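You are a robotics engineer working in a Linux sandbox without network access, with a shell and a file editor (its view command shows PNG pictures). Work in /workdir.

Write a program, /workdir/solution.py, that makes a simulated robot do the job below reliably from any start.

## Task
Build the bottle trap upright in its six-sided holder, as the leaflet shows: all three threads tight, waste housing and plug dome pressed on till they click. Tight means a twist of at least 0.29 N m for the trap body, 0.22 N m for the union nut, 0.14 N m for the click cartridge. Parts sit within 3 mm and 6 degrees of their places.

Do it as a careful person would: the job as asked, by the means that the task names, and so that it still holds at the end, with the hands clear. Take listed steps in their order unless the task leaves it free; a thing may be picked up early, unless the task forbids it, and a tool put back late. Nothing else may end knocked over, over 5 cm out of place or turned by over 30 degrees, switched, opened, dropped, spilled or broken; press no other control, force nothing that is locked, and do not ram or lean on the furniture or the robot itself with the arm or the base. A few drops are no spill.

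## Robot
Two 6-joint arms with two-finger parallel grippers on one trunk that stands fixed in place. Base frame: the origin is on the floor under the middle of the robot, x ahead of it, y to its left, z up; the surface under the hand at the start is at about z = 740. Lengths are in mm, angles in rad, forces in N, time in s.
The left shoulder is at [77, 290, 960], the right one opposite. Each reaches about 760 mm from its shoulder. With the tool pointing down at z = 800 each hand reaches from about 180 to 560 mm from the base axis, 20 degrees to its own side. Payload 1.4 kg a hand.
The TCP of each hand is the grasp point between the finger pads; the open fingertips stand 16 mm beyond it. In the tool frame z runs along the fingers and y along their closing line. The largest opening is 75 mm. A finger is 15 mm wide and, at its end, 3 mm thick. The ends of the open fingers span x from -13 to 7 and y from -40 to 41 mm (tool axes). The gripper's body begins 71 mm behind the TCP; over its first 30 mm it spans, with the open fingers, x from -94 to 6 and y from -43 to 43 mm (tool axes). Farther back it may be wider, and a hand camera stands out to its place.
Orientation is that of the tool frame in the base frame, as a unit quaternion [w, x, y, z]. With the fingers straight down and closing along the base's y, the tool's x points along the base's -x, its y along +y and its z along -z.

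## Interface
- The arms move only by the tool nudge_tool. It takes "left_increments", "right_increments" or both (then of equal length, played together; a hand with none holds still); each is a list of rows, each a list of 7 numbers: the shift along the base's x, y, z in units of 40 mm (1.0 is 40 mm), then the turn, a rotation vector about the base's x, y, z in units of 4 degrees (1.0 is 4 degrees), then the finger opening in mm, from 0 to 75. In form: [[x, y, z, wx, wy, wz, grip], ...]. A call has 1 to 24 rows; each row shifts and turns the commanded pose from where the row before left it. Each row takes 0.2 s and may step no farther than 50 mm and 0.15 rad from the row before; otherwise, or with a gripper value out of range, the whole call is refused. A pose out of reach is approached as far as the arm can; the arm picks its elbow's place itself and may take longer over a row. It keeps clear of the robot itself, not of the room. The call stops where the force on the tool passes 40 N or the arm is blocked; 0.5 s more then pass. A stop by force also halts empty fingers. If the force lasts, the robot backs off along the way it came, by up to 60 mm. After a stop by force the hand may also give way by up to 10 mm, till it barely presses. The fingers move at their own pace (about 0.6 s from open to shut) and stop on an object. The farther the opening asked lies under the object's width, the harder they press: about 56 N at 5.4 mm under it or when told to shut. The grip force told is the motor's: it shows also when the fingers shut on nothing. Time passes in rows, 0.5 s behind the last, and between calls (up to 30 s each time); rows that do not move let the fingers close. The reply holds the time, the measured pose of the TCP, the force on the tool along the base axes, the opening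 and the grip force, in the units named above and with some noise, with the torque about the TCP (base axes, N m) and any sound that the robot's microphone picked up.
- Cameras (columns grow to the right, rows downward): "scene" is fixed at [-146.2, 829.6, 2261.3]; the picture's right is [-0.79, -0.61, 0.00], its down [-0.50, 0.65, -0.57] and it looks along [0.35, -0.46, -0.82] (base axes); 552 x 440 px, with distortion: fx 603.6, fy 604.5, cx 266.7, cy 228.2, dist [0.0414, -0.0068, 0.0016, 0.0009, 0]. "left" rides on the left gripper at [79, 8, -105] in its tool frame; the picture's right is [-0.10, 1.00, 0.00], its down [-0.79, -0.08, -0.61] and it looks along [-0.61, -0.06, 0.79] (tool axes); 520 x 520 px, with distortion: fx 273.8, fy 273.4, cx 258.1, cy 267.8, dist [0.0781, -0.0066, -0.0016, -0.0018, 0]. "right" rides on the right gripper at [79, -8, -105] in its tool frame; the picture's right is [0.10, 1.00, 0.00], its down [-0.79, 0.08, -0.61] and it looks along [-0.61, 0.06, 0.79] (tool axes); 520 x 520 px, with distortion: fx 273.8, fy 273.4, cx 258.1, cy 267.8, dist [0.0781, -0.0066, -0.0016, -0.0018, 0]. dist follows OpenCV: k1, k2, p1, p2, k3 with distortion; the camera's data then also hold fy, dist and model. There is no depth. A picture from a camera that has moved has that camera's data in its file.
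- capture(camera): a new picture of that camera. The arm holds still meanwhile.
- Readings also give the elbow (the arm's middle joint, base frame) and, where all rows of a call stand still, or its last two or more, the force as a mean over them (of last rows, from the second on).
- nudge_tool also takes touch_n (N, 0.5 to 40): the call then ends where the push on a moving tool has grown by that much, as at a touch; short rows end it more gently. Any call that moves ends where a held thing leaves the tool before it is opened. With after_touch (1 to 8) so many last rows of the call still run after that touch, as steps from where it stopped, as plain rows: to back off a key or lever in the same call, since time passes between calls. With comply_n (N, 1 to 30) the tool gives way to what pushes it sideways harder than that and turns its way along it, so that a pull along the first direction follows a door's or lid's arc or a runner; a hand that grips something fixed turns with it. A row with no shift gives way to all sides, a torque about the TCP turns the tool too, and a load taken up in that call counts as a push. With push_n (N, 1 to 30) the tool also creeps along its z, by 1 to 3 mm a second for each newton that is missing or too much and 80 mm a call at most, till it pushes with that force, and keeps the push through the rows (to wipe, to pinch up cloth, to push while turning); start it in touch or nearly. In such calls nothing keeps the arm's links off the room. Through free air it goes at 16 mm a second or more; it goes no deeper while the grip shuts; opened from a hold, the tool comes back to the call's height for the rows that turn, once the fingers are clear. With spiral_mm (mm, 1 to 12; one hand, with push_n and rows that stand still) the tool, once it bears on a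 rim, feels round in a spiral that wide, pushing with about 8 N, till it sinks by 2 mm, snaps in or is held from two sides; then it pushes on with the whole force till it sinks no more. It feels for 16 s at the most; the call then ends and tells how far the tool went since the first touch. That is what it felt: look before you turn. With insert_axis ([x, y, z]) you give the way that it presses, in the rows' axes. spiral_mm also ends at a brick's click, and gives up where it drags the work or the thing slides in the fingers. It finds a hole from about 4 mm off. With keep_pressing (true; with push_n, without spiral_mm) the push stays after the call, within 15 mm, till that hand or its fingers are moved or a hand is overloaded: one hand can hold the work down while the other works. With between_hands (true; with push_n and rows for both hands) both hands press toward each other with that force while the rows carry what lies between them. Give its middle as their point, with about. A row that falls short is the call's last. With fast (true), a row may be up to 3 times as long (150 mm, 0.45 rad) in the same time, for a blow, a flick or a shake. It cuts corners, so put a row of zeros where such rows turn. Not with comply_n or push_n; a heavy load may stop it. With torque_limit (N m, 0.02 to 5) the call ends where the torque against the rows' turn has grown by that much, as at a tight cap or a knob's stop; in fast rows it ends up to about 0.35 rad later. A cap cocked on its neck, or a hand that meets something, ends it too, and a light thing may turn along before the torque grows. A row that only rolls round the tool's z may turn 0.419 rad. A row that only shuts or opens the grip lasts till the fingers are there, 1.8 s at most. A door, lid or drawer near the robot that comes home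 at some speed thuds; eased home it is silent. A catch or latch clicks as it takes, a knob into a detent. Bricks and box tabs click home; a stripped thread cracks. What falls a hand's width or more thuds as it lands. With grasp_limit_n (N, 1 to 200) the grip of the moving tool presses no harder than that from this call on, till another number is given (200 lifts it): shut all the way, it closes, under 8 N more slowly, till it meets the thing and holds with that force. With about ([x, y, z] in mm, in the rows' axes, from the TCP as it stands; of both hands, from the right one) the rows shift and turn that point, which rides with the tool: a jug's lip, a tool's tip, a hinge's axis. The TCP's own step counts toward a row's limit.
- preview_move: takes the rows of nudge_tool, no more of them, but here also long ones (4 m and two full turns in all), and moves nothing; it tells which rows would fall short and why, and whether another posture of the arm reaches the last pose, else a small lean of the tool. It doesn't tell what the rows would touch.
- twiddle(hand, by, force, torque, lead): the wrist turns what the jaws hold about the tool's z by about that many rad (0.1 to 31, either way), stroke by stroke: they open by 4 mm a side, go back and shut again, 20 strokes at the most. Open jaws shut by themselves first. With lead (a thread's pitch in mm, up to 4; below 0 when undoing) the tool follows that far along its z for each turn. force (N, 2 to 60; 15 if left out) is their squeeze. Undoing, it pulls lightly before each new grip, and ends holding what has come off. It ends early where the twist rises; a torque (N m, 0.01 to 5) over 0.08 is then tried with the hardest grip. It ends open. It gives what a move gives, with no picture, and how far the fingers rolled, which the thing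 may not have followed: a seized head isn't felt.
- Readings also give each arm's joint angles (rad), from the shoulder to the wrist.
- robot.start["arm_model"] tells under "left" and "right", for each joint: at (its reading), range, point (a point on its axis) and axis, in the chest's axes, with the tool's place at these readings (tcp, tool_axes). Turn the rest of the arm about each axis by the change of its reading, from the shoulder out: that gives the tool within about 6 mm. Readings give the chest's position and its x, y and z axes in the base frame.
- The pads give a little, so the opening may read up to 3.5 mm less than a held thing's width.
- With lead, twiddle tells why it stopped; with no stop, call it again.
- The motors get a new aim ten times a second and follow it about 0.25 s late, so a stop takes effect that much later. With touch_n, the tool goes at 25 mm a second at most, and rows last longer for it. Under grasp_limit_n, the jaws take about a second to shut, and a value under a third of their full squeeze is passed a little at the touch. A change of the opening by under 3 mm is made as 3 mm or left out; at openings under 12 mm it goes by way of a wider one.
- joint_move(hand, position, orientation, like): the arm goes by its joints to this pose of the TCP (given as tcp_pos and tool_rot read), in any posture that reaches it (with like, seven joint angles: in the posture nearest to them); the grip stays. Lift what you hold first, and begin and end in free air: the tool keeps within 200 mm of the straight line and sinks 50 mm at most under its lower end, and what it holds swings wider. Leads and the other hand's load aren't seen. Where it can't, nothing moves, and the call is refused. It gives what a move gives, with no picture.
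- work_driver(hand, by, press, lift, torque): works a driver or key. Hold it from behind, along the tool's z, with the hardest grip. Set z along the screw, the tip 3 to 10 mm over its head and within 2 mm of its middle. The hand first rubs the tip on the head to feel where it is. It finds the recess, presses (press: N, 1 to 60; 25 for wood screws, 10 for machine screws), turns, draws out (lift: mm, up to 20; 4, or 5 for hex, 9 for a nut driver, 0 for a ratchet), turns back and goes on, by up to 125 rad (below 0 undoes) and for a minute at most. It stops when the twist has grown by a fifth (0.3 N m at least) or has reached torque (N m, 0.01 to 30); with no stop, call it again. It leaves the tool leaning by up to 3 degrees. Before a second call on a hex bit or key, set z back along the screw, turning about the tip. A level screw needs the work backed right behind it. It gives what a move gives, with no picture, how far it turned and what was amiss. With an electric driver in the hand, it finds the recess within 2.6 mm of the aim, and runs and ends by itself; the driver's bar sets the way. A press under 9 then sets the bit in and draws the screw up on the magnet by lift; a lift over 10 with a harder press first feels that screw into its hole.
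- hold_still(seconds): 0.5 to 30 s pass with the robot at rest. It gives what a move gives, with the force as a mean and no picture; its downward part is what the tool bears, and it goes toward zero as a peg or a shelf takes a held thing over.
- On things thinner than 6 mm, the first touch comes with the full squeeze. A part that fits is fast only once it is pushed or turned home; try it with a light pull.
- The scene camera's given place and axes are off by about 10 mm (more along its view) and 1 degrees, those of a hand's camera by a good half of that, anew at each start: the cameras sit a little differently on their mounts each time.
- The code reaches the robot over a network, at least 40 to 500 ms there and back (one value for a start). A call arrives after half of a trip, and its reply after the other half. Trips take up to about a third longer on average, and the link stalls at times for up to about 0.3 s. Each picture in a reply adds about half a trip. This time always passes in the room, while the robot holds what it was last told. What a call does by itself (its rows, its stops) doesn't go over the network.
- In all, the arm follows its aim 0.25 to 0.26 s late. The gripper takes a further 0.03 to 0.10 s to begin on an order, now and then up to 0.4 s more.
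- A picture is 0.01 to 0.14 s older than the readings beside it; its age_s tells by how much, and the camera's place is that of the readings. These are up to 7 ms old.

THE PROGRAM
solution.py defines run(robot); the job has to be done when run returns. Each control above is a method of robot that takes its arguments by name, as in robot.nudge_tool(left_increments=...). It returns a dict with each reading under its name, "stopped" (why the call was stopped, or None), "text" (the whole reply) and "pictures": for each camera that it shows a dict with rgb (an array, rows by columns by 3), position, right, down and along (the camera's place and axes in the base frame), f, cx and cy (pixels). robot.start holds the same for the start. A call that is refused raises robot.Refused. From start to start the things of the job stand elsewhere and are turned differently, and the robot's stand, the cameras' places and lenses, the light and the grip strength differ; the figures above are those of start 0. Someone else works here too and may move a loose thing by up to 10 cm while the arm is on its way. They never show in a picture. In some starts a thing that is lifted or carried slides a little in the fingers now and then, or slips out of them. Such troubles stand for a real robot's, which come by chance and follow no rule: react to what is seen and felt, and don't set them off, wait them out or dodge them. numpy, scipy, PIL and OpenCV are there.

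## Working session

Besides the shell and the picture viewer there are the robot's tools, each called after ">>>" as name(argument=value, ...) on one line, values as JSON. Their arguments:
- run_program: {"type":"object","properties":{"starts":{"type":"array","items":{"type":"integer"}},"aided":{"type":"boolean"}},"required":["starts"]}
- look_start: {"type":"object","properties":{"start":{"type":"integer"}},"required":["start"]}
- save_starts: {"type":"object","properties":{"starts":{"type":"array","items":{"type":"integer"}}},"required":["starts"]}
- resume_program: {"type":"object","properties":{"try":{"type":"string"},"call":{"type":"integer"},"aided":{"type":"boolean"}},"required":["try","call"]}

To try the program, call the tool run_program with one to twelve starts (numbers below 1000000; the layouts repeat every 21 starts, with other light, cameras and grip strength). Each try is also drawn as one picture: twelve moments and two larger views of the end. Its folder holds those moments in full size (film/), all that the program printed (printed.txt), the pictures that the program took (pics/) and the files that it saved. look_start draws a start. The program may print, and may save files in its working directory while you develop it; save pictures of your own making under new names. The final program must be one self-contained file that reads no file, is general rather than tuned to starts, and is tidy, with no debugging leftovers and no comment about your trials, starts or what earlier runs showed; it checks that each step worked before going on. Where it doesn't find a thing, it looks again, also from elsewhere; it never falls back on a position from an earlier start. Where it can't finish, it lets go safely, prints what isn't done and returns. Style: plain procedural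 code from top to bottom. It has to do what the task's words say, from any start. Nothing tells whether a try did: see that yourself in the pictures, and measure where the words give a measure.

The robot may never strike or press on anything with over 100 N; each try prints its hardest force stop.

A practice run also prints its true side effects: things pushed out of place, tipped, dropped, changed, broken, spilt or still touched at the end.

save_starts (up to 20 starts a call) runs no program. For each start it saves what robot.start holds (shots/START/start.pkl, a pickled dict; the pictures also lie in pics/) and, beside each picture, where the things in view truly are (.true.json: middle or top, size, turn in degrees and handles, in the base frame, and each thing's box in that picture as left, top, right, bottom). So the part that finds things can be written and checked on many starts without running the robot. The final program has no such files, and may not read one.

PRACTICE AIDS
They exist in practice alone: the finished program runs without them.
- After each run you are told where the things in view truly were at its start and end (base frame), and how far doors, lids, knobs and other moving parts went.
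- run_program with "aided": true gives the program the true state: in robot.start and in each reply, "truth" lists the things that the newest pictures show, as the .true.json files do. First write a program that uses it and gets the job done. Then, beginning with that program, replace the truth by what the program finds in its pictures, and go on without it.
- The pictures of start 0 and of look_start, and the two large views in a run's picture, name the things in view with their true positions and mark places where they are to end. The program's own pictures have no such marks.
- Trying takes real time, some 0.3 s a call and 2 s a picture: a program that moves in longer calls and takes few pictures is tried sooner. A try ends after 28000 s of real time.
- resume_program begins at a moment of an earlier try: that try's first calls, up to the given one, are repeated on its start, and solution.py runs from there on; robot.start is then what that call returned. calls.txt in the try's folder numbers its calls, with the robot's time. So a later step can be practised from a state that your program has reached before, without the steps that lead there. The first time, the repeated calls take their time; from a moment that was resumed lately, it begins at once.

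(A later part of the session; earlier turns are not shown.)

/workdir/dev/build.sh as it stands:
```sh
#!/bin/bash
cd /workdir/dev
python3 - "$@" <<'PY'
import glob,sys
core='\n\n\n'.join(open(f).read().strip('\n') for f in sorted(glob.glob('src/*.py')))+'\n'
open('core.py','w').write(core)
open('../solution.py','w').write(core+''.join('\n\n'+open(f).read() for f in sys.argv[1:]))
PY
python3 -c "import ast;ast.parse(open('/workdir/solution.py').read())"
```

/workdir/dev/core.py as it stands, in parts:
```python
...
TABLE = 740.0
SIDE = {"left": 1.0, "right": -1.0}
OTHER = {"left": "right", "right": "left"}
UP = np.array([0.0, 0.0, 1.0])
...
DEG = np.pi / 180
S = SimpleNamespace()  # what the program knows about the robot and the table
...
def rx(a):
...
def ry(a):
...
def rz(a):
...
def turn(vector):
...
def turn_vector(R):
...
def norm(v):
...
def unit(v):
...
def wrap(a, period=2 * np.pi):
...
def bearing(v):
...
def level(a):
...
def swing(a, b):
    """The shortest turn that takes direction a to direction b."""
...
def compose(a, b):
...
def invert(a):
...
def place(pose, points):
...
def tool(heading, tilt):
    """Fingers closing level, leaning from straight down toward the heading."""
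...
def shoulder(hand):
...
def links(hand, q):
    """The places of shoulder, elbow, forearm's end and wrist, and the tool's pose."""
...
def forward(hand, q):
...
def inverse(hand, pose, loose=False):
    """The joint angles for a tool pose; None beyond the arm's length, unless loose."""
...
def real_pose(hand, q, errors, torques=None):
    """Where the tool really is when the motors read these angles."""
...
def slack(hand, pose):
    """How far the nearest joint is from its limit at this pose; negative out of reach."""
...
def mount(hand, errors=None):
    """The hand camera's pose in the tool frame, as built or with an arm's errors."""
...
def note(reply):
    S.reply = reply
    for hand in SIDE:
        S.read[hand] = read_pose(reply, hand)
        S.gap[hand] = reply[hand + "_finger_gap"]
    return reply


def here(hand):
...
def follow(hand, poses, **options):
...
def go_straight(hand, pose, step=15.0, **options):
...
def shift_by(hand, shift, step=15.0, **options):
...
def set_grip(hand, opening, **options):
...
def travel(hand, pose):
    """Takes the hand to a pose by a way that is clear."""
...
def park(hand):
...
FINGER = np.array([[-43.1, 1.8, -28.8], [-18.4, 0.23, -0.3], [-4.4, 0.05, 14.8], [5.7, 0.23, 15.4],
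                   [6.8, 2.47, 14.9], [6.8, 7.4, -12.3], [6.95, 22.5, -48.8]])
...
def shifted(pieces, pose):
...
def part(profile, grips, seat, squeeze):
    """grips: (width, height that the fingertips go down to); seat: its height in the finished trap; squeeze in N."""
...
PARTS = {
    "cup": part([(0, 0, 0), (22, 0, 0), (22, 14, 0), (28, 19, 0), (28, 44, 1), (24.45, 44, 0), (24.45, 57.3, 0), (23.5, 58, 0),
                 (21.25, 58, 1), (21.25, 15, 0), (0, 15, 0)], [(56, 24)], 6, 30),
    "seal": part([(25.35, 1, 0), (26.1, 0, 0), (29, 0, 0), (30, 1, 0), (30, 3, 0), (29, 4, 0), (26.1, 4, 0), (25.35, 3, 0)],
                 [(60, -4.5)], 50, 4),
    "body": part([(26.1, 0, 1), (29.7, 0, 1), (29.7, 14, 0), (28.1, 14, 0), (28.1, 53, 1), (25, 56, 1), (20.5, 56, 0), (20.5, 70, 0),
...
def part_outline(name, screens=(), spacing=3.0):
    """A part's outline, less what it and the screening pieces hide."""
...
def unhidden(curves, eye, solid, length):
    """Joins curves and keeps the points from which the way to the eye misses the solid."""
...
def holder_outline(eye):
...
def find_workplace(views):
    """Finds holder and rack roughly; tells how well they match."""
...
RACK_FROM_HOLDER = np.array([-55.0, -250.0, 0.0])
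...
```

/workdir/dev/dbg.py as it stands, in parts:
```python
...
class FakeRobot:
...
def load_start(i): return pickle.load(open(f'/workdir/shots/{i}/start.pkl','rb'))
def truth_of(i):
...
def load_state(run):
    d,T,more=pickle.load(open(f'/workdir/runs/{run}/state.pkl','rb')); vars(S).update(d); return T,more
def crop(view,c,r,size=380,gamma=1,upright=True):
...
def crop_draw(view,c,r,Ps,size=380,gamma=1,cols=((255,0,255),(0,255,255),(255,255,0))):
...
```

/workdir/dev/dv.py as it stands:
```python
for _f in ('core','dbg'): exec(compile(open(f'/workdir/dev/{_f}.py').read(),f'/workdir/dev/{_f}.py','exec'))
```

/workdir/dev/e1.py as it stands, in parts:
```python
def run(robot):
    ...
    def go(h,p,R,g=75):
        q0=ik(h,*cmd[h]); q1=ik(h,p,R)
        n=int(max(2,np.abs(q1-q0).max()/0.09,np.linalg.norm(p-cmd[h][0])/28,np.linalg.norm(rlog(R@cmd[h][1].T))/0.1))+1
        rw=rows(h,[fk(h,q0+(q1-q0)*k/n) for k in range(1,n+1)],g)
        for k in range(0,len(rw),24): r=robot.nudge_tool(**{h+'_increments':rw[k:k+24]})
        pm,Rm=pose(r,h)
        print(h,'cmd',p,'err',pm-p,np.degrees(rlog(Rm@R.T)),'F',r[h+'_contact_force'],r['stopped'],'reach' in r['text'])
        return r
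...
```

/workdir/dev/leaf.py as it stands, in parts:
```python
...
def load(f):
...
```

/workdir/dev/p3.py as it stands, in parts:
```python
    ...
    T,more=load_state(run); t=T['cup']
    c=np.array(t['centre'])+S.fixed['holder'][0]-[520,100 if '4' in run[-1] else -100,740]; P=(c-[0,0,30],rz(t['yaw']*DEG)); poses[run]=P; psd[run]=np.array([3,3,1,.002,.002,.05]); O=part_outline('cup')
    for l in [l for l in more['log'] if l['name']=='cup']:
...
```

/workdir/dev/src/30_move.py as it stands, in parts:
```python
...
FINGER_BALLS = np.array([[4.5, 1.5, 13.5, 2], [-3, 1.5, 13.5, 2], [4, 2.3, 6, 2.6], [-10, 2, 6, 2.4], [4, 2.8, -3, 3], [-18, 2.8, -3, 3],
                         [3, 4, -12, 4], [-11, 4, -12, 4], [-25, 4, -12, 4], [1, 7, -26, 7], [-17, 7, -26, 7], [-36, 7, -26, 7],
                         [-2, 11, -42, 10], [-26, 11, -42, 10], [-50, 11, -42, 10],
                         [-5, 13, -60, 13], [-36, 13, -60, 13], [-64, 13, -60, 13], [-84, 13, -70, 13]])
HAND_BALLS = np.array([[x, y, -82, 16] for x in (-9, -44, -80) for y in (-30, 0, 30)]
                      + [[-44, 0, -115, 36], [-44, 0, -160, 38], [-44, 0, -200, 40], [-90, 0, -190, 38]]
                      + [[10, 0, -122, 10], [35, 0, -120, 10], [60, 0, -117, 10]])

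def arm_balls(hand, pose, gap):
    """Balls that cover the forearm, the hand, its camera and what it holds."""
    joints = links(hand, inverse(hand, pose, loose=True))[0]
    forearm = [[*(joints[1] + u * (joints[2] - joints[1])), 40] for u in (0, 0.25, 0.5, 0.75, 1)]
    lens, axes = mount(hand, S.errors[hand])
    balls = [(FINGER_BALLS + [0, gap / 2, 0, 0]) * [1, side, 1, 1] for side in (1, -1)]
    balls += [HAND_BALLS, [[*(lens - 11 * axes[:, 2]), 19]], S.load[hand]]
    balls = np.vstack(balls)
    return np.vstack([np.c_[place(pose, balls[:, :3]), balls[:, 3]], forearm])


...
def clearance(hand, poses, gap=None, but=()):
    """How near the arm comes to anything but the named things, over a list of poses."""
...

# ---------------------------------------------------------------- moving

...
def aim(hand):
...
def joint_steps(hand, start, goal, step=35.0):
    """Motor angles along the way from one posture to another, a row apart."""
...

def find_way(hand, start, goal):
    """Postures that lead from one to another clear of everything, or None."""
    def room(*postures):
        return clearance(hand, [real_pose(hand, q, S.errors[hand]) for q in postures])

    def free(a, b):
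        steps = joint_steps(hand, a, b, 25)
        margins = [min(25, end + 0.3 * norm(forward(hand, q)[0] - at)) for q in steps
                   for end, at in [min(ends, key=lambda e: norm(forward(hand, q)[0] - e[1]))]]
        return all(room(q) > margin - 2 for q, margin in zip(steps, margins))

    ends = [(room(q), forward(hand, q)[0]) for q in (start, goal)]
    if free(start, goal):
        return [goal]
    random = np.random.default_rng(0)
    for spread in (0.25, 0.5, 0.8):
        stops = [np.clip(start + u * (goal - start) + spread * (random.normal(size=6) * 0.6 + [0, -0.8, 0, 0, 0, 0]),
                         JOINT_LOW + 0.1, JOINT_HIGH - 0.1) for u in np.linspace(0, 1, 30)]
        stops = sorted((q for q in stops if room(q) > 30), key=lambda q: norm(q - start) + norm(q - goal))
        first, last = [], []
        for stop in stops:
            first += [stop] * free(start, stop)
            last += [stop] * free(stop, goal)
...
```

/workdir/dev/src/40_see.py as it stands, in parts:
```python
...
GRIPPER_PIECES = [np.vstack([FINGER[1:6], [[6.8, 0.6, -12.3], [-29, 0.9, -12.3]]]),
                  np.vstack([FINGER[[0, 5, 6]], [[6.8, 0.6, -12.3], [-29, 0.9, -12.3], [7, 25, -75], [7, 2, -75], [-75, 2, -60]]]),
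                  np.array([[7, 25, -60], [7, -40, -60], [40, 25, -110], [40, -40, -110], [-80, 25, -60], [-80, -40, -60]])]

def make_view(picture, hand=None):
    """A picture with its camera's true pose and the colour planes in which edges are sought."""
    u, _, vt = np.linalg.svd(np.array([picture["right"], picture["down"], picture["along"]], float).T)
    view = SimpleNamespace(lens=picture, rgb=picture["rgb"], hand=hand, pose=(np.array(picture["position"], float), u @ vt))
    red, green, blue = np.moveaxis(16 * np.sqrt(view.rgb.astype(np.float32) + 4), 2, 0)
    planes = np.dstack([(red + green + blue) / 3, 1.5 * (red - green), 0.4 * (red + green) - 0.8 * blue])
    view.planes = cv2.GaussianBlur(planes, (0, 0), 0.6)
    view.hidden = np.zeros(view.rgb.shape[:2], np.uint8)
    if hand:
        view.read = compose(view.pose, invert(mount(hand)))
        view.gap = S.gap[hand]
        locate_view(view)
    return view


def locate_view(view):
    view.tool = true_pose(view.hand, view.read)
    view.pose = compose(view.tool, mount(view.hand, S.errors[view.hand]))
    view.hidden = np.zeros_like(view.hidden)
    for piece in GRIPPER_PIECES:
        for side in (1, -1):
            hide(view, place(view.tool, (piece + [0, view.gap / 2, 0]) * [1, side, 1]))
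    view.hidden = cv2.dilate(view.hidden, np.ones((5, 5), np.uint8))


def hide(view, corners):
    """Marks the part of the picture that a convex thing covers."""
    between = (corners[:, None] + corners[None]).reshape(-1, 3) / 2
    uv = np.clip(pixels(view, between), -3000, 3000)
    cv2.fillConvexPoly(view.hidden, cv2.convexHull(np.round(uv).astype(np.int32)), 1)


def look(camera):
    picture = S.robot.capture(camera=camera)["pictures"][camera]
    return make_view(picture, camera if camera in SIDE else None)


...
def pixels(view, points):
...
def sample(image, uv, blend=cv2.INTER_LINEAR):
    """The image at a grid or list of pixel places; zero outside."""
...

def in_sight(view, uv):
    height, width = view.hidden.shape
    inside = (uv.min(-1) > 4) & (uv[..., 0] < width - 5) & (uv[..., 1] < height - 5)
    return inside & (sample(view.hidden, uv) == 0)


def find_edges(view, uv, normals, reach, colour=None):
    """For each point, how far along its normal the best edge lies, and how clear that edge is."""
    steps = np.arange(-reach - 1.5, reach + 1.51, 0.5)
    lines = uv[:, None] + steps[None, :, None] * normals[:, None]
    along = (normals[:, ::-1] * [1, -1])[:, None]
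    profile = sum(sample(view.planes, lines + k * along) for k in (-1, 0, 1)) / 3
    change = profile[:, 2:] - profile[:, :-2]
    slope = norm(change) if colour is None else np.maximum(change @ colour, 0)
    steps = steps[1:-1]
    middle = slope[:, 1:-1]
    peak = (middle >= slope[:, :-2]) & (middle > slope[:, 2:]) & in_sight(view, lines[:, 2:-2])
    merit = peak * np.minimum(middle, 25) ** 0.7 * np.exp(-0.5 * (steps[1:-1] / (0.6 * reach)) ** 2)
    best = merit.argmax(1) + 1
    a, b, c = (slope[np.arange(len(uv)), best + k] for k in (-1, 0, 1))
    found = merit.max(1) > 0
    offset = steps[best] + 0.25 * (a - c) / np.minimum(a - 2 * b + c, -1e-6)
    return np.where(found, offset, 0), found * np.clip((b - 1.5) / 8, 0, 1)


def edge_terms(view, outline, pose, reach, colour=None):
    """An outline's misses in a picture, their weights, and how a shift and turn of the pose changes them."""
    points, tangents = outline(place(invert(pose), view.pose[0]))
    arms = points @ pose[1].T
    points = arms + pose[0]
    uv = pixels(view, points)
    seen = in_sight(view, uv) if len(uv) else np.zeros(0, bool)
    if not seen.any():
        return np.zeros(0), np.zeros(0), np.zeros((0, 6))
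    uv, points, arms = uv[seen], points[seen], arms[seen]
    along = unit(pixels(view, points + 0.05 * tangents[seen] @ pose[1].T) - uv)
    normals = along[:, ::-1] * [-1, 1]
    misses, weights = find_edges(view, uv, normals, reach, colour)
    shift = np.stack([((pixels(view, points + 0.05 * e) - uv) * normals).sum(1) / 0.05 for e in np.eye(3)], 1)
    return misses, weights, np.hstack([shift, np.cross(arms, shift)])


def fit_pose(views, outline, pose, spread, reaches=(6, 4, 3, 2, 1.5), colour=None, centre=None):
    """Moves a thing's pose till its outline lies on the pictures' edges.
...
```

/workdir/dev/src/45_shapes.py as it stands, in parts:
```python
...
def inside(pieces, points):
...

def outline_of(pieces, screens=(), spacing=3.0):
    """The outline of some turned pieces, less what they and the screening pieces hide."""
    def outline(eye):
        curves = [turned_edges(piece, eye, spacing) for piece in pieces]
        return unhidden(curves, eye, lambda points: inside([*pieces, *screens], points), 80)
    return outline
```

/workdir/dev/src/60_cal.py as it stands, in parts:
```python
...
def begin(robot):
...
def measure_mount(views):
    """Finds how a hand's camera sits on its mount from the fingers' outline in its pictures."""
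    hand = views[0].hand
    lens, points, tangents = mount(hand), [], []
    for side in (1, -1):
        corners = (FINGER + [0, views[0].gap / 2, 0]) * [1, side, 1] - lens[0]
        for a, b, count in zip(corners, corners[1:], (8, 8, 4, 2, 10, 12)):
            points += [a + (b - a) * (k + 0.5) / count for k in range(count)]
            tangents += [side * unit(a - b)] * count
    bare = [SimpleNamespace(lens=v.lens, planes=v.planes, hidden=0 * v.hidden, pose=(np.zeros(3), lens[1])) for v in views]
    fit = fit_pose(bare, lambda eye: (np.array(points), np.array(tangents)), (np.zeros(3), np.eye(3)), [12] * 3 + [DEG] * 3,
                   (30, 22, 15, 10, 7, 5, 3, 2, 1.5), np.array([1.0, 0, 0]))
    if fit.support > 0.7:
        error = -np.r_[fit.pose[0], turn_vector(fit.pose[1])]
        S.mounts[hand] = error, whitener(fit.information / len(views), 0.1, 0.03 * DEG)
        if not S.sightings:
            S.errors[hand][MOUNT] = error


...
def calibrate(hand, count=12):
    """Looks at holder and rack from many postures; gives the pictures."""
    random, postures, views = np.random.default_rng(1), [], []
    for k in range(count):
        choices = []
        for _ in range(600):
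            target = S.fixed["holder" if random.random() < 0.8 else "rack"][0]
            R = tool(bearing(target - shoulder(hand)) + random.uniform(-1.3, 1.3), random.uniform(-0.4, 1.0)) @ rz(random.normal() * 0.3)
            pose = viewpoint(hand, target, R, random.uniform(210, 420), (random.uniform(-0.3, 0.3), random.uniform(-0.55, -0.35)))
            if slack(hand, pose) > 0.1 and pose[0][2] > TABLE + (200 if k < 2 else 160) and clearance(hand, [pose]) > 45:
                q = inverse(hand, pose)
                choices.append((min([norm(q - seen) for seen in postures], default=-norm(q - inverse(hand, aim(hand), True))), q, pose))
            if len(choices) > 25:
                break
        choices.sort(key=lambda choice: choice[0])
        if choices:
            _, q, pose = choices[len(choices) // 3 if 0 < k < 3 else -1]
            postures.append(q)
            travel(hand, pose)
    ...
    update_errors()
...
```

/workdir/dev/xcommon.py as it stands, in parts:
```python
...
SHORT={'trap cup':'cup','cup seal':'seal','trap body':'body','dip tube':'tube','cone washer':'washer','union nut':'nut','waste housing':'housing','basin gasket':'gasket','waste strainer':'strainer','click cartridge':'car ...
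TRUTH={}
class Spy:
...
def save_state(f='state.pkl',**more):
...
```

View /workdir/dev/a.png

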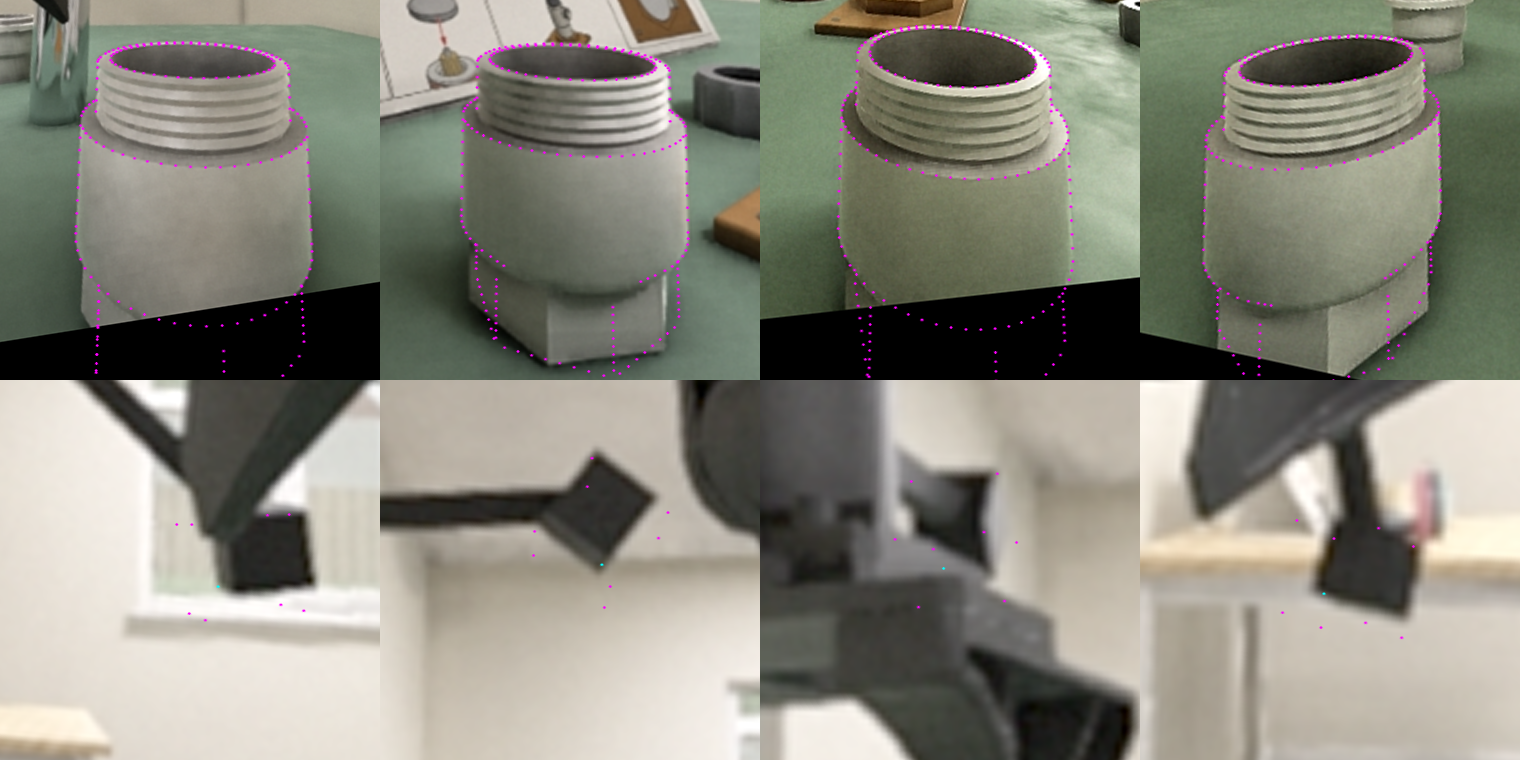

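```bash
cd /workdir/dev; export OMP_NUM_THREADS=1
sed -i "s/rz(t\['yaw'\]\*DEG))/rz(t['yaw']*DEG+np.pi\/6))/; s/^for r in (440.*/for r in ():/" p3.py; python3 p3.py | tr '\n' ' '
python3 - <<'E'
p='/workdir/dev/src/30_move.py'; s=open(p).read()
a=s.index("def arm_balls"); b=s.index("# ---------------------------------------------------------------- moving")
s=s[:a]+'''def hand_balls(hand, gap):
    cameras = [[*(lens - 12 * axes[:, 2]), 15] for lens, axes in (mount(hand), mount(hand, S.errors[hand]))]
    return np.vstack([(FINGER_BALLS + [0, gap / 2, 0, 0]) * [1, side, 1, 1] for side in (1, -1)] + [HAND_BALLS, cameras])


def arm_balls(hand, pose, balls):
    """Balls that ride with the tool, put into the base frame, and those of the forearm."""
    joints = links(hand, inverse(hand, pose, loose=True))[0]
    forearm = np.c_[np.linspace(joints[1], joints[2], 5), [40] * 5]
    return np.vstack([np.c_[place(pose, balls[:, :3]), balls[:, 3]], forearm])


def surroundings(blocks, table=True):
    """A function that tells how near some balls come to the table or to blocks (pose, half size, rounded or not)."""
    middles, axes = np.array([b[0][0] for b in blocks], float), np.array([b[0][1] for b in blocks])
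    halves, rounded = np.array([b[1] for b in blocks], float), np.array([b[2] for b in blocks])

    def nearest(balls):
        out = np.abs((balls[:, :3] - middles[:, None]) @ axes)
        out[rounded, :, 0], out[rounded, :, 1] = norm(out[rounded, :, :2]), 0
        out -= halves[:, None]
        distance = (norm(np.maximum(out, 0)) + np.minimum(out.max(-1), 0)).min(0)
        return ((np.minimum(distance, balls[:, 2] - TABLE) if table else distance) - balls[:, 3]).min()
    return nearest


def room_for(hand):
    """A function that tells how near the arm, with what it holds, comes to anything at a pose of its tool."""
    other = OTHER[hand]
    its_balls = arm_balls(other, aim(other), hand_balls(other, S.grip[other]))
    own = np.vstack([hand_balls(hand, S.gap[hand]), S.load[hand]])
    nearest = surroundings(obstacles())

    def room(pose):
        balls = arm_balls(hand, pose, own)
        return min(nearest(balls), (cdist(balls[:, :3], its_balls[:, :3]) - its_balls[:, 3] - balls[:, 3:]).min() - 15)
    return room


'''+s[b:]
a=s.index("def find_way"); b=s.index("    random = np.random.default_rng(0)")
s=s[:a]+'''def find_way(hand, start, goal):
    """Postures that lead from one to another clear of everything, or None."""
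    room_at = room_for(hand)

    def room(q):
        return room_at(real_pose(hand, q, S.errors[hand]))

    def free(a, b):
        return all(room(q) + 2 > min(25, *(there + 0.3 * norm(forward(hand, q)[0] - at) for there, at in ends))
                   for q in joint_steps(hand, a, b, 20))

    ends = [(room(q), forward(hand, q)[0]) for q in (start, goal)]
    if free(start, goal):
        return [goal]
'''+s[b:]
open(p,'w').write(s)
p='/workdir/dev/src/60_cal.py'; s=open(p).read()
s=s.replace("clearance(hand, [pose]) > 45","room(pose) > 45").replace("        choices = []\n        for _ in range(600)","        choices, room = [], room_for(hand)\n        for _ in range(600)")
open(p,'w').write(s)
E
cat > src/55_world.py <<'E'
# ---------------------------------------------------------------- what stands on the table

FIXED_BLOCKS = {"holder": [([0, 0, 3], [50, 70, 3.5]), ([0, 0, 10], [41, 36, 9])],
                "rack": [([0, 0, 3], [40, 120, 3.5]), ([0, 17.5, 10], [12, 93, 4]), ([0, -102, 14], [13, 13, 13])]}
LEAFLET_LEAN = 0.35


def part_blocks(name, pose):
    """Cylinders that cover a part."""
    blocks = []
    for piece in shifted(PARTS[name].pieces, pose):
        for (r0, z0, _), (r1, z1, _) in zip(piece.profile, np.roll(piece.profile, -1, 0)):
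            if z1 > z0 + 1.5:
                blocks.append(((place(piece.pose, [0, 0, (z0 + z1) / 2]), piece.pose[1]), [max(r0, r1)] * 2 + [(z1 - z0) / 2], True))
    return blocks


def obstacles(but=()):
    """Blocks that cover everything the arms could hit, but for the named things."""
    blocks = [((np.array([0, 0, 885.0]), np.eye(3)), [145, 420, 20], False)]
    for name, pose in S.fixed.items():
        if name == "leaflet":
            blocks.append((compose(pose, ([57, 0, 130], ry(LEAFLET_LEAN))), [10, 215, 145], False))
        elif name not in but:
            blocks += [((place(pose, middle), pose[1]), half, False) for middle, half in FIXED_BLOCKS[name]]
    for name, pose in S.places.items():
        if name not in but:
            blocks += part_blocks(name, pose)
    return blocks


def part_balls(name, pose):
    """Balls that roughly cover a part."""
    balls = []
    for (middle, axes), (radius, _, half), _ in part_blocks(name, pose):
        size = min(radius, max(half, 4))
        rim = [(radius - size) * level(a) for a in np.arange(8) * np.pi / 4]
        balls += [[*(middle + axes @ (at + [0, 0, z])), size] for at in rim for z in {size - half, 0, half - size} if z == 0 or half > size]
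    return np.array(balls)
E
cat > src/70_grasp.py <<'E'
# ---------------------------------------------------------------- choosing grasps

PAD = np.array([1.0, 0.0, 8.0])  # the point of the finger pads that is put on a part's axis


def grasp(name, zone, heading, tilt):
    """The tool's pose in a part's frame."""
    R = tool(heading, tilt)
    dip = max((R @ (PAD - corner))[2] for corner in FINGER[2:5] * [1, 0, 1])
    return np.array([0, 0, PARTS[name].grips[zone][1] + dip]) - R @ PAD, R


def opening_for(name, zone):
    return min(PARTS[name].grips[zone][0] + 18, 75)


def standing(pose):
    return pose[1][2, 2] > 0.9


def backed(pose, distance=50.0):
    """The pose from which the hand comes in to this one."""
    return pose[0] - distance * unit(pose[1][:, 2] - 0.4 * UP), pose[1]


def grasps(name, pose):
    """Ways to hold a part that rests at this pose: (zone, heading, tilt) in its own frame."""
    if standing(pose):
        headings = np.arange(0, 360, 15) * DEG
        return [(0, heading, tilt * DEG) for heading in headings for tilt in (0, 12, 22, 30, 37, 43, 48, 52, 56, 61)]
    below = bearing(-pose[1][2])
    return [(zone, below + slope * DEG + (tilt < 0) * np.pi, tilt * DEG) for zone in range(len(PARTS[name].grips))
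            for slope in (0, -12, 12, -24, 24) for tilt in (*range(38, 143, 8), *range(-142, -37, 8))]


def merit(hand, pose, balls, nearest, least=0.8):
    """How comfortably a hand gets to a pose and away again; zero where it can't."""
    ease = min(slack(hand, pose), 0.3)
    if ease < 0.03 or slack(hand, backed(pose)) < 0.03:
        return 0.0
    room = min(nearest(arm_balls(hand, at, balls)) for at in (pose, backed(pose, 20), backed(pose)))
    return 0.0 if room < least else ease ** 0.5 * min(room, 6) ** 0.3 * (1.3 - abs(pose[1][2, 1]))


def pick_options(name, pose):
    """The grasps that can be made on a resting part: (merit, hand, (zone, heading, tilt))."""
    nearest, itself = surroundings(obstacles([name])), surroundings(part_blocks(name, (np.zeros(3), np.eye(3))), False)
    options = []
    for hand in SIDE:
        for zone, (width, _) in enumerate(PARTS[name].grips):
            balls, shut = hand_balls(hand, opening_for(name, zone)), hand_balls(hand, width + 3)
            for way in (way for way in grasps(name, pose) if way[0] == zone):
                hold = grasp(name, *way)
                worth = merit(hand, compose(pose, hold), balls, nearest)
                if worth and itself(np.c_[place(hold, shut[:, :3]), shut[:, 3]]) > 0:
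                    options.append((worth, hand, way))
    return options


def seat_pose(name, yaw=0.0, above=0.0):
    return compose(S.fixed["holder"], ([0, 0, PARTS[name].seat + above], rz(yaw)))


def seat_options(name, hand, way, nearest):
    """The best turn about the upright for bringing a part in this grasp to its seat: (merit, yaw)."""
    zone, heading, tilt = way
    hold, balls = grasp(name, *way), hand_balls(hand, PARTS[name].grips[zone][0] + 10)
    outward = bearing(S.fixed["holder"][0] - shoulder(hand)) - bearing(S.fixed["holder"][1][:, 0]) - heading
    yaws = np.arange(6) * 60 * DEG if name == "cup" else outward + np.array([0, -20, 20, -45, 45, -70, 70]) * DEG
    best = 0.0, 0.0
    for yaw in yaws:
        worth = merit(hand, compose(seat_pose(name, yaw), hold), balls, nearest)
        if worth and slack(hand, compose(seat_pose(name, yaw, rise(name) + 25), hold)) > 0.05:
            best = max(best, (worth * (1.2 + np.cos(yaw - outward)), yaw))
    return best


def rise(name):
    """How far above its seat a part is clear of those before it."""
    before = list(PARTS)[:list(PARTS).index(name)]
    return max([19] + [PARTS[other].seat + PARTS[other].height for other in before]) - PARTS[name].seat


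def plan_direct(name, pose):
    """The best way to take a part from its place straight to its seat: (merit, hand, way, yaw), or None."""
    nearest = surroundings(obstacles([name, "holder"] if name == "cup" else [name]))
    seats, plans = {}, []
    for worth, hand, way in pick_options(name, pose):
        if way[0] == 0 and -50 * DEG < way[2] < 92 * DEG:
            key = hand, way[2], round(wrap(way[1], 60 * DEG), 2) if name == "cup" else 0
            if key not in seats:
                seats[key] = way[1], *seat_options(name, hand, way, nearest)
            heading, at_seat, yaw = seats[key]
            lean = 1 - 0.6 * abs(way[2] - 30 * DEG)
            straight = 2 + np.cos(bearing(compose(pose, grasp(name, *way))[1][:, 1]) - bearing(pose[0] - shoulder(hand)) - np.pi / 2)
            plans.append((worth * at_seat * lean * straight, hand, way, yaw + heading - way[1]))
    best = max(plans, default=None)
    return best if best and best[0] > 0 else None
E
./build.sh
cat >> xcommon.py <<'E'
def truth_pose(n,t):
    c=np.array(t['centre'],float); R=rz(t['yaw']*DEG)
    if t['tilt']>45:
        if n=='body': R=R@rx(np.pi/2+.04)@rz(-0.25); return c-R@[8.5,0,36]+[0,0,0],R
        R=R@rx(np.pi/2); return c-R@[0,0,29],R
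    if n=='cup': R=R@rz(np.pi/6)
    return np.array([*c[:2],t['foot_top_z'][0]]),R
def truth_places(shift=np.zeros(3)):
    for n,t in TRUTH.items(): p=truth_pose(n,t); S.places[n]=(p[0]+shift,p[1])
E
cat > g1.py <<'E'
exec(open('dv.py').read()); exec(open('xcommon.py').read())
H={**{k:(520,100,0) for k in (2,4,9,10,11,14,15,19)},7:(520,50,0),**{k:(520,0,0) for k in (0,1,12,17)},6:(520,-50,0),8:(520,-100,0),18:(520,-100,0),5:(520,-300,0),13:(570,-150,0),**{k:(514.2,-228.6,-45) for k in (3,16,20)}}
def setup(i):
    begin(FakeRobot(load_start(i))); TRUTH.clear(); TRUTH.update({SHORT[k]:t for k,t in truth_of(i).items() if k in SHORT}); truth_places()
    P=(np.array([*H[i][:2],740.]),rz(H[i][2]*DEG)); S.fixed={'holder':P,'rack':(place(P,RACK_FROM_HOLDER),P[1]),'leaflet':(place(P,[200,0,0]),P[1])}
if __name__=='__main__':
  for i in range(21):
    setup(i); out=[]; t=time.time()
    for n in PARTS:
        if n not in S.places: continue
        p=plan_direct(n,S.places[n])
        out.append('%s:%s%d'%(n[:4],p[1][0],round(p[2][2]/DEG)) if p else '%s:--(%d)'%(n[:4].upper(),len(pick_options(n,S.places[n]))))
        S.places[n]=seat_pose(n,-np.pi/2)
    print(i,*out,'%.1fs'%(time.time()-t))
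E
python3 g1.py
```

```text
31.454782529160248 0.7817686075978745 30.801798140389238 0.8588313105249362 30.01086170932608 0.813236763871394 29.99479680781196 0.9018293232682031 30.01367512503696 0.9057148511838568 29.610652579717055 0.8321783105318572 30.247162459778743 0.684197881911715 -330.5262669900043 0.8424103256711402 -328.3984796554927 0.8530528250865511 -330.0368686096201 0.8811518633609244 -330.0066051469022 0.8915976187834376 -330.03690650447015 0.8656994515542399 -329.1852530317087 0.8122303763557073 -329.9545129424382 0.9119927301599118 res 0.181 {'f': 45.08, 'z': 0.19} 0 cup:r30 seal:r30 body:l46 tube:l30 wash:r30 nut:r30 hous:l37 gask:r37 stra:r37 CART:--(0) dome:l37 2.2s
1 cup:l30 seal:r30 body:l70 tube:l30 wash:r30 nut:l30 hous:l37 gask:l37 stra:l37 CART:--(6) dome:r37 2.5s
2 cup:l30 seal:l30 body:l54 tube:l30 wash:l30 nut:l30 hous:l43 gask:l30 CART:--(8) dome:l30 2.5s
3 cup:r30 seal:r30 body:r78 tube:r30 wash:r30 nut:r30 hous:r61 gask:r30 stra:r30 cart:r54 dome:r30 2.1s
4 cup:l30 seal:l30 body:l46 tube:l30 wash:l30 nut:l37 hous:l30 gask:r43 stra:l30 CART:--(6) dome:l48 2.3s
5 cup:r30 seal:r30 body:r62 tube:r48 wash:r30 nut:r30 hous:r30 gask:r30 stra:r22 cart:r54 dome:r30 2.4s
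6 cup:l30 seal:r30 BODY:--(22) tube:l37 wash:r30 nut:r30 hous:l37 gask:r30 stra:r30 CART:--(10) dome:r30 2.3s
7 cup:l30 seal:l30 body:l86 tube:l37 wash:l37 nut:l37 hous:l30 gask:r37 stra:l30 cart:r86 dome:r43 2.0s
8 cup:r30 seal:r30 body:l46 tube:r43 wash:r30 nut:r30 hous:l43 gask:r30 stra:r30 cart:r78 dome:r30 2.4s
9 cup:l30 seal:l30 BODY:--(25) tube:l30 wash:l30 nut:l30 hous:l30 gask:r43 stra:l30 CART:--(5) dome:l43 2.4s
10 cup:l30 seal:l30 BODY:--(27) tube:l30 wash:l30 nut:l30 hous:l30 gask:l30 stra:l30 CART:--(0) dome:l37 2.6s
11 cup:l37 seal:l30 body:l46 tube:l30 wash:l30 nut:l30 hous:l30 gask:l37 stra:r48 cart:r70 dome:r48 2.4s
12 cup:l52 seal:r30 body:l62 tube:l30 wash:r30 nut:l37 hous:l37 gask:r37 stra:r37 CART:--(103) dome:r37 2.3s
13 cup:r30 seal:r30 BODY:--(15) tube:r52 wash:r30 nut:r48 hous:r30 gask:r30 stra:r30 cart:r62 dome:r37 2.2s
14 cup:l30 seal:l30 body:l78 tube:l30 wash:l30 nut:l30 hous:l30 gask:r43 stra:r48 cart:r70 dome:l30 2.4s
15 cup:l30 seal:l30 body:l70 tube:l30 wash:l30 nut:l30 hous:l30 gask:r43 stra:r48 CART:--(0) dome:r48 2.4s
16 cup:r52 seal:r30 BODY:--(33) tube:r30 wash:r30 nut:r37 hous:r37 gask:r43 STRA:--(1) cart:r78 dome:r30 1.8s
17 cup:l30 seal:r30 body:l70 tube:l30 wash:r30 nut:r30 hous:l37 gask:r37 stra:r37 cart:r62 dome:r37 2.3s
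18 cup:l37 seal:r30 body:l78 tube:l43 wash:r30 nut:r30 hous:l43 gask:r30 stra:r30 CART:--(6) dome:r30 2.0s
19 cup:l30 seal:l30 body:l86 tube:l30 wash:l30 nut:l30 hous:l30 gask:r43 stra:l37 cart:r62 dome:r48 2.2s
20 cup:r30 seal:r30 BODY:--(34) tube:l61 wash:r30 nut:r30 hous:r37 gask:r30 stra:r30 cart:r62 dome:r30 2.3s
```

```bash
cd /workdir/dev; export OMP_NUM_THREADS=1
python3 - <<'E'
p='/workdir/dev/src/40_see.py'; s=open(p).read()
s=s.replace('''    view.hidden = np.zeros(view.rgb.shape[:2], np.uint8)
    if hand:''','''    view.hidden, view.edges = np.zeros(view.rgb.shape[:2], np.uint8), {}
    if hand:''')
a=s.index("    view.hidden = np.zeros_like(view.hidden)"); b=s.index("def look(")
s=s[:a]+'''    view.hidden = np.zeros_like(view.hidden)
    for piece, mark in zip(GRIPPER_PIECES, (FINGERS, FINGERS, COVERED)):
        for side in (1, -1):
            hide(view, place(view.tool, (piece + [0, view.gap / 2, 0]) * [1, side, 1]), mark)
    view.hidden = cv2.dilate(view.hidden, np.ones((5, 5), np.uint8))


def hide(view, corners, mark):
    """Marks the part of the picture that a convex thing covers."""
    between = (corners[:, None] + corners[None]).reshape(-1, 3) / 2
    uv = np.clip(pixels(view, between), -3000, 3000)
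    cv2.fillConvexPoly(view.hidden, cv2.convexHull(np.round(uv).astype(np.int32)), mark)


'''+s[b:]
s=s.replace("\n\n\ndef make_view","\nFINGERS, COVERED = 1, 2  # marks for what hides a pixel\n\n\ndef make_view")
a=s.index("def in_sight"); b=s.index("    steps = np.arange(-reach")
s=s[:a]+'''def in_sight(view, uv, between=False):
    """Which pixel places are in the picture and not hidden; the fingers don't hide what is between them."""
    height, width = view.hidden.shape
    within = (uv.min(-1) > 4) & (uv[..., 0] < width - 5) & (uv[..., 1] < height - 5)
    return within & (sample(view.hidden, uv, cv2.INTER_NEAREST) <= FINGERS * between)


def trace(view, outline, pose):
    """An outline's points that a picture shows: in space, in pixels, their normals, and if they lie between the fingers."""
    points, tangents = outline(place(invert(pose), view.pose[0]))
    points = np.vstack([place(pose, points), view.pose[0] - view.pose[1][:, 2]])
    between = np.abs((points - view.tool[0]) @ view.tool[1][:, 1]) < view.gap / 2 + 1 if view.hand else np.zeros(len(points), bool)
    uv = pixels(view, points)
    seen = in_sight(view, uv, between) & ((points - view.pose[0]) @ view.pose[1][:, 2] > 20)
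    along = unit(pixels(view, points[seen] + 0.05 * tangents[seen[:-1]] @ pose[1].T) - uv[seen])
    return points[seen], uv[seen], along[:, ::-1] * [-1, 1], between[seen]


def find_edges(view, uv, normals, reach, colour=None, between=np.zeros(1, bool)):
    """For each point, how far along its normal the best edge lies, and how clear that edge is."""
'''+s[b:]
s=s.replace("in_sight(view, lines[:, 2:-2])","in_sight(view, lines[:, 2:-2], between[:, None])")
a=s.index("    points, tangents = outline(place(invert(pose), view.pose[0]))\n    arms"); b=s.index("    shift = np.stack([((pixels")
s=s[:a]+'''    points, uv, normals, between = trace(view, outline, pose)
    if not len(points):
        return np.zeros(0), np.zeros(0), np.zeros((0, 6))
    misses, weights = find_edges(view, uv, normals, reach, colour, between)
'''+s[b:]
s=s.replace("np.cross(arms, shift)])","np.cross(points - pose[0], shift)])")
s+='''

def edge_maps(view, blur):
    """How clear an edge there is at each pixel, for eight directions, stacked into one image; clutter counts against it."""
    if blur not in view.edges:
        gx, gy = (cv2.Sobel(view.planes, cv2.CV_32F, k, 1 - k, scale=1 / 8) for k in (1, 0))
        xx, xy, yy = (gx * gx).sum(2), (gx * gy).sum(2), (gy * gy).sum(2)
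        angle = np.arctan2(2 * xy, xx - yy) / 2
        slope = np.sqrt(np.hypot(2 * xy, xx - yy))
        grid = np.dstack(np.meshgrid(*(np.arange(n, dtype=np.float32) for n in slope.shape[::-1])))
        across = np.dstack([np.cos(angle), np.sin(angle)])
        crest = slope >= np.maximum(sample(slope, grid + across), sample(slope, grid - across))
        clear = crest * np.sqrt(np.clip((slope - 1.5) / 7, 0, 1))
        maps = [clear * np.cos(angle - k * np.pi / 8) ** 12 for k in range(8)]
        maps = [np.minimum(2.5 * blur * cv2.GaussianBlur(m, (0, 0), blur), 1) for m in np.float32(maps)]
        view.edges[blur] = np.vstack([m - 0.7 * cv2.blur(m, (21, 21)) for m in maps])
    return view.edges[blur]


def scan(view, outline, pose, shifts, blur=1.0):
    """For each shift of a thing, how much of its outline then lies on edges: the sum, and how many points show."""
    points, _, normals, between = trace(view, outline, pose)
    if not len(points):
        return np.zeros(len(shifts)), np.zeros(len(shifts))
    uv = pixels(view, np.float32(points[None] + shifts[:, None]))
    seen = in_sight(view, uv, between)
    uv[..., 1] += view.hidden.shape[0] * (np.round(np.arctan2(normals[:, 1], normals[:, 0]) * 8 / np.pi) % 8)
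    return (sample(edge_maps(view, blur), uv) * seen).sum(1), seen.sum(1)


def peaks(scores, places, apart, count):
    """The indices of the best scores whose places lie apart."""
    scores, found = np.array(scores, float), []
    while len(found) < count and scores.max() > -np.inf:
        found.append(scores.argmax())
        scores[norm(places - places[found[-1]]) < apart] = -np.inf
    return found


def locate(view, outline, pose, spread, within=5.0):
    """Finds a thing that lies within so many mm of a pose; spread is as for fit_pose."""
    sight = pose[0] - view.pose[0]
    step = max(1.4 * norm(sight) / view.lens["f"], within / 14)
    axes = swing(view.pose[1][:, 2], unit(sight)) @ view.pose[1]
    across = np.arange(-int(within / step), int(within / step) + 1) * step
    shifts = np.stack(np.meshgrid(across, across, np.array([-0.7, 0, 0.7]) * within), -1).reshape(-1, 3) @ axes.T
    spread = np.asarray(spread, float)
    covariance = np.diag(spread ** 2) if spread.ndim == 1 else spread
    total, count = scan(view, outline, pose, shifts)
    scores = total / max(count.max(), 1) - 0.01 * (shifts @ np.linalg.inv(covariance[:3, :3] + step ** 2 * np.eye(3)) * shifts).sum(1)
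    fits = [fit_pose([view], outline, (pose[0] + shifts[k], pose[1]), spread, (4, 3, 2, 1.5, 1.5), centre=pose)
            for k in peaks(scores, shifts, 2.5 * step, 3)]
    return max(fits, key=lambda fit: fit.support)
'''
open(p,'w').write(s)
p='/workdir/dev/src/60_cal.py'; s=open(p).read()
s=s.replace("hidden=0 * v.hidden, pose","hidden=0 * v.hidden, hand=None, pose")
open(p,'w').write(s)
p='/workdir/dev/src/45_shapes.py'; s=open(p).read()
s=s[:s.index("\n\ndef outline_of")]
open(p,'w').write(s)
E
cat > src/75_handle.py <<'E'
# ---------------------------------------------------------------- taking and bringing parts

def spread_in(axes, shifts, turns):
    """The covariance of a pose that may stray by so much along and about some axes."""
    both = np.kron(np.eye(2), axes)
    return both @ np.diag(np.r_[shifts, np.array(turns) * DEG] ** 2) @ both.T


def settle(hand, goal, within=0.4, tries=4):
    """Corrects the command till the readings say that the tool is at the goal."""
    for _ in range(tries):
        at, R = here(hand)
        if norm(goal[0] - at) < within:
            break
        command = aim(hand)
        follow(hand, [(command[0] + 0.8 * (goal[0] - at), turn(0.5 * turn_vector(goal[1] @ R.T)) @ command[1])])


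def see_resting(view, name, pose, within):
    """Finds a part on the table near a pose."""
    free = name in ("cup", "body", "cartridge")
    turns = [0.3, 0.3, 8 if free else 0.01] if standing(pose) else [3, 3, 8]
    starts = [(pose[0], pose[1] @ rz(a * DEG)) for a in ((0, -20, 20, -10, 10, 30) if name == "cup" and within > 4 else (0,))]
    fits = [locate(view, part_outline(name), start, spread_in(np.eye(3), [within, within, 3], turns), within) for start in starts]
    return max(fits, key=lambda fit: fit.support)


def see_held(view, name, within=3.0):
    """Finds a part between the fingers; gives the fit in the base frame."""
    pose = compose(view.tool, S.hold[view.hand])
    spread = spread_in(view.tool[1], [within, 0.3, within], [0.3, within, 0.3])
    return locate(view, part_outline(name), pose, spread, within)


def tower_outline(names, screens=()):
    """The outline of the top of what is built, in the holder's frame."""
    poses = {name: compose(invert(S.fixed["holder"]), S.places[name]) for name in S.built}

    def outline(eye):
        curves = []
        for name in names:
            others = [*screens, *(piece for other in poses if other != name for piece in shifted(PARTS[other].pieces, poses[other]))]
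            points, tangents = part_outline(name, shifted(others, invert(poses[name])))(place(invert(poses[name]), eye))
            curves.append((place(poses[name], points), tangents @ poses[name][1].T))
        return unhidden(curves, eye, holder_solid, 40)
    return outline


def see_tower(view, held=None, pose=None, within=5.0):
    """Finds the holder's frame by the top of what is built, past a part that is held at a pose."""
    holder = S.fixed["holder"]
    screens = shifted(PARTS[held].pieces, compose(invert(holder), pose)) if held else []
    if S.built:
        outline = tower_outline(S.built[-3:], screens)
    else:
        def outline(eye):
            return unhidden([holder_outline(eye)], eye, lambda points: inside(screens, points), 120)
    top = np.array([0, 0, max([19] + [S.places[name][0][2] - TABLE + PARTS[name].height for name in S.built])])

    def about_top(eye):
        points, tangents = outline(eye + top)
        return points - top, tangents
    fit = locate(view, about_top, (place(holder, top), holder[1]), [4, 4, 3, 0.5 * DEG, 0.5 * DEG, (0.01 if S.built else 1) * DEG], within)
    fit.holder = fit.pose[0] - holder[1] @ top, holder[1] @ rz(bearing(holder[1].T @ fit.pose[1][:, 0]))
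    return fit
E
cat >> xcommon.py <<'E'
np.set_printoptions(precision=2,suppress=True,linewidth=170)
exec(open('/workdir/dev/dbg.py').read())
SHOTS=[]
_locate=locate
def locate(view,outline,pose,spread,within=5.0):
    f=_locate(view,outline,pose,spread,within)
    P=trace(view,outline,f.pose)[0]
    if not hasattr(view,'marks'): view.marks=[]; SHOTS.append((view,len(SHOTS)))
    view.marks.append((f.support,P)); return f
def dump_shots():
    for v,k in SHOTS:
        M=[m for m in v.marks if len(m[1])]
        if len(M)>3: M=[max(M,key=lambda m:m[0])]
        if not M: cv2.imwrite('s%03d.png'%k,v.rgb[...,::-1]); continue
        P=np.vstack([m[1] for m in M]); c=(P.min(0)+P.max(0))/2
        im=crop_draw(v,c,max(norm(P-c).max()*1.1,35),[m[1] for m in M],size=400)
        cv2.putText(im,'%d %s '%(k,v.hand[0])+' '.join('%.2f'%m[0] for m in M),(3,14),0,.5,(255,255,0),1); cv2.imwrite('s%03d.png'%k,im[...,::-1])
def report(tag,hand):
    r=S.reply; print('%-10s'%tag,'t%.0f'%r['time'],'at',here(hand)[0],'lag',aim(hand)[0]-here(hand)[0],turn_vector(aim(hand)[1]@here(hand)[1].T)/DEG,'F',r[hand+'_contact_force'],'T',r[hand+'_torque'],'gap',r[hand+'_finger_gap'],r[hand+'_grasp_force'],r['stopped'] or '',extra_text(r))
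def extra_text(r): return ' | '.join(l for l in r['text'].split('\n') if not l.startswith(('left_','right_','time','chest')) and l.strip())
def resume(robot,run,f='state.pkl'):
    d,T,more=pickle.load(open(f'/workdir/runs/{run}/{f}','rb')); vars(S).update(d); TRUTH.update(T); S.robot=Spy(robot); note(robot.start); return more
def start_aided(robot):
    begin(Spy(robot)); S.built=[]; S.hold={}; truth_places()
    for h in SIDE: park(h)
    find_workplace([look('scene')]); truth_places()
    for h in SIDE: calibrate(h); park(h)
    c=np.array(TRUTH['seal']['centre']); truth_places(); print('holder',S.fixed['holder'][0],[S.errors[h][:6]/DEG for h in SIDE])
def x_pick(name,within=14):
    for attempt in range(3):
        _,hand,way,yaw=plan_direct(name,S.places[name]); print('==',name,hand,way[0],np.array(way[1:])/DEG,yaw/DEG)
        hold=grasp(name,*way); pose=S.places[name]
        S.grip[hand]=opening_for(name,way[0]); travel(hand,backed(compose(pose,hold)))
        v=look(hand); f=see_resting(v,name,pose,within); print('seen',f.support,f.count,f.pose[0]-pose[0],turn_vector(f.pose[1]@pose[1].T)/DEG)
        if f.support>0.45: break
        S.places[name]=truth_pose(name,TRUTH[name]); shift_by(hand,[0,0,20])
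    pose=f.pose; goal=compose(pose,hold); go_straight(hand,backed(goal,30)); go_straight(hand,goal,10); report('at part',hand); settle(hand,goal); report('settled',hand)
    v=look(hand); f=see_resting(v,name,pose,3); print('seen',f.support,f.count,f.pose[0]-pose[0],turn_vector(f.pose[1]@pose[1].T)/DEG)
    goal=(compose(f.pose,hold)[0],goal[1]); settle(hand,goal,0.7); report('settled',hand)
    at=here(hand); S.hold[hand]=compose(invert(at),f.pose); print('hold err',S.hold[hand][0]-invert(hold)[0])
    S.hold[hand]=(S.hold[hand][0]*[1,0,1],invert(hold)[1])
    set_grip(hand,0,grasp_limit_n=PARTS[name].squeeze); report('closed',hand)
    del S.places[name]; shift_by(hand,[0,0,15],8); go_straight(hand,backed(aim(hand),40)); report('lifted',hand)
    v=look(hand); f=see_held(v,name); h=compose(invert(v.tool),f.pose); print('held',f.support,f.count,h[0]-S.hold[hand][0],turn_vector(h[1]@S.hold[hand][1].T)/DEG); S.hold[hand]=h
    S.load[hand]=part_balls(name,h)
    return hand,way,yaw
def x_hover(name,hand,yaw,gap=9):
    above=rise(name)+gap; goal=compose(seat_pose(name,yaw,above),invert(S.hold[hand]))
    travel(hand,(goal[0]+[0,0,14],goal[1])); go_straight(hand,goal,5); report('hover',hand)
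    for k in range(2):
        v=look(hand); f=see_held(v,name); h=compose(invert(v.tool),f.pose); print('held',f.support,f.count,h[0]-S.hold[hand][0],turn_vector(h[1]@S.hold[hand][1].T)/DEG); S.hold[hand]=h
        t=see_tower(v,name,f.pose); print('tower',t.support,t.count,t.holder[0]-S.fixed['holder'][0],turn_vector(t.pose[1]@S.fixed['holder'][1].T)/DEG,'sd',np.sqrt(np.diag(np.linalg.inv(t.information+np.diag([.01]*3+[1e4]*3))))[:3])
        seat=compose(compose(t.holder,([0,0,PARTS[name].seat],rz(yaw))),invert(h))
        goal=(seat[0]+[0,0,above-3*(k+1)],seat[1]); go_straight(hand,goal,3); report('moved',hand); settle(hand,goal); report('settled',hand)
    return seat,above-6
def x_descend(hand,seat,above,lead,over=3):
    while above>-over:
        above-=2 if above>lead-6 else 4
        c=aim(hand); e=(seat[0]-here(hand)[0])*[1,1,0]*(0.7 if above>lead-3 else 0)
        follow(hand,[(np.r_[(c[0]+e)[:2],seat[0][2]+above],c[1])]); print('%5.1f'%above,'off',here(hand)[0]-seat[0],end=' '); report('down',hand)
        if here(hand)[0][2]-aim(hand)[0][2]>7: break
def x_release(name,hand,way,yaw):
    go_straight(hand,here(hand)); set_grip(hand,opening_for(name,way[0])); S.load[hand]=np.zeros((0,4)); S.places[name]=seat_pose(name,yaw); S.built.append(name)
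    go_straight(hand,backed(aim(hand)),10); v=look(hand); t=see_tower(v); print('after',t.support,t.holder[0]-S.fixed['holder'][0],TRUTH[name])
E
cat > e4.py <<'E'
def run(robot):
    try:
        start_aided(robot)
        for name in ('cup','seal'):
            hand,way,yaw=x_pick(name); seat,above=x_hover(name,hand,yaw); x_descend(hand,seat,above,rise(name)); x_release(name,hand,way,yaw)
        park(hand); save_state()
    finally: dump_shots()
E
./build.sh xcommon.py e4.py
cat > ms.py <<'E'
import sys,glob,cv2,numpy as np
fs=[f for r in sys.argv[1].split(',') for f in sorted(glob.glob(f'/workdir/runs/{r}/s[0-9]*.png'))[slice(*map(int,sys.argv[2:4])) if len(sys.argv)>3 else slice(None)]]
ims=[cv2.resize(cv2.imread(f),(380,380),interpolation=cv2.INTER_AREA) for f in fs][:20]; n=4
while len(ims)%n: ims.append(0*ims[0])
cv2.imwrite('/workdir/dev/a.png',np.vstack([np.hstack(ims[i:i+n]) for i in range(0,len(ims),n)]))
E
```

```text
(no output)
```

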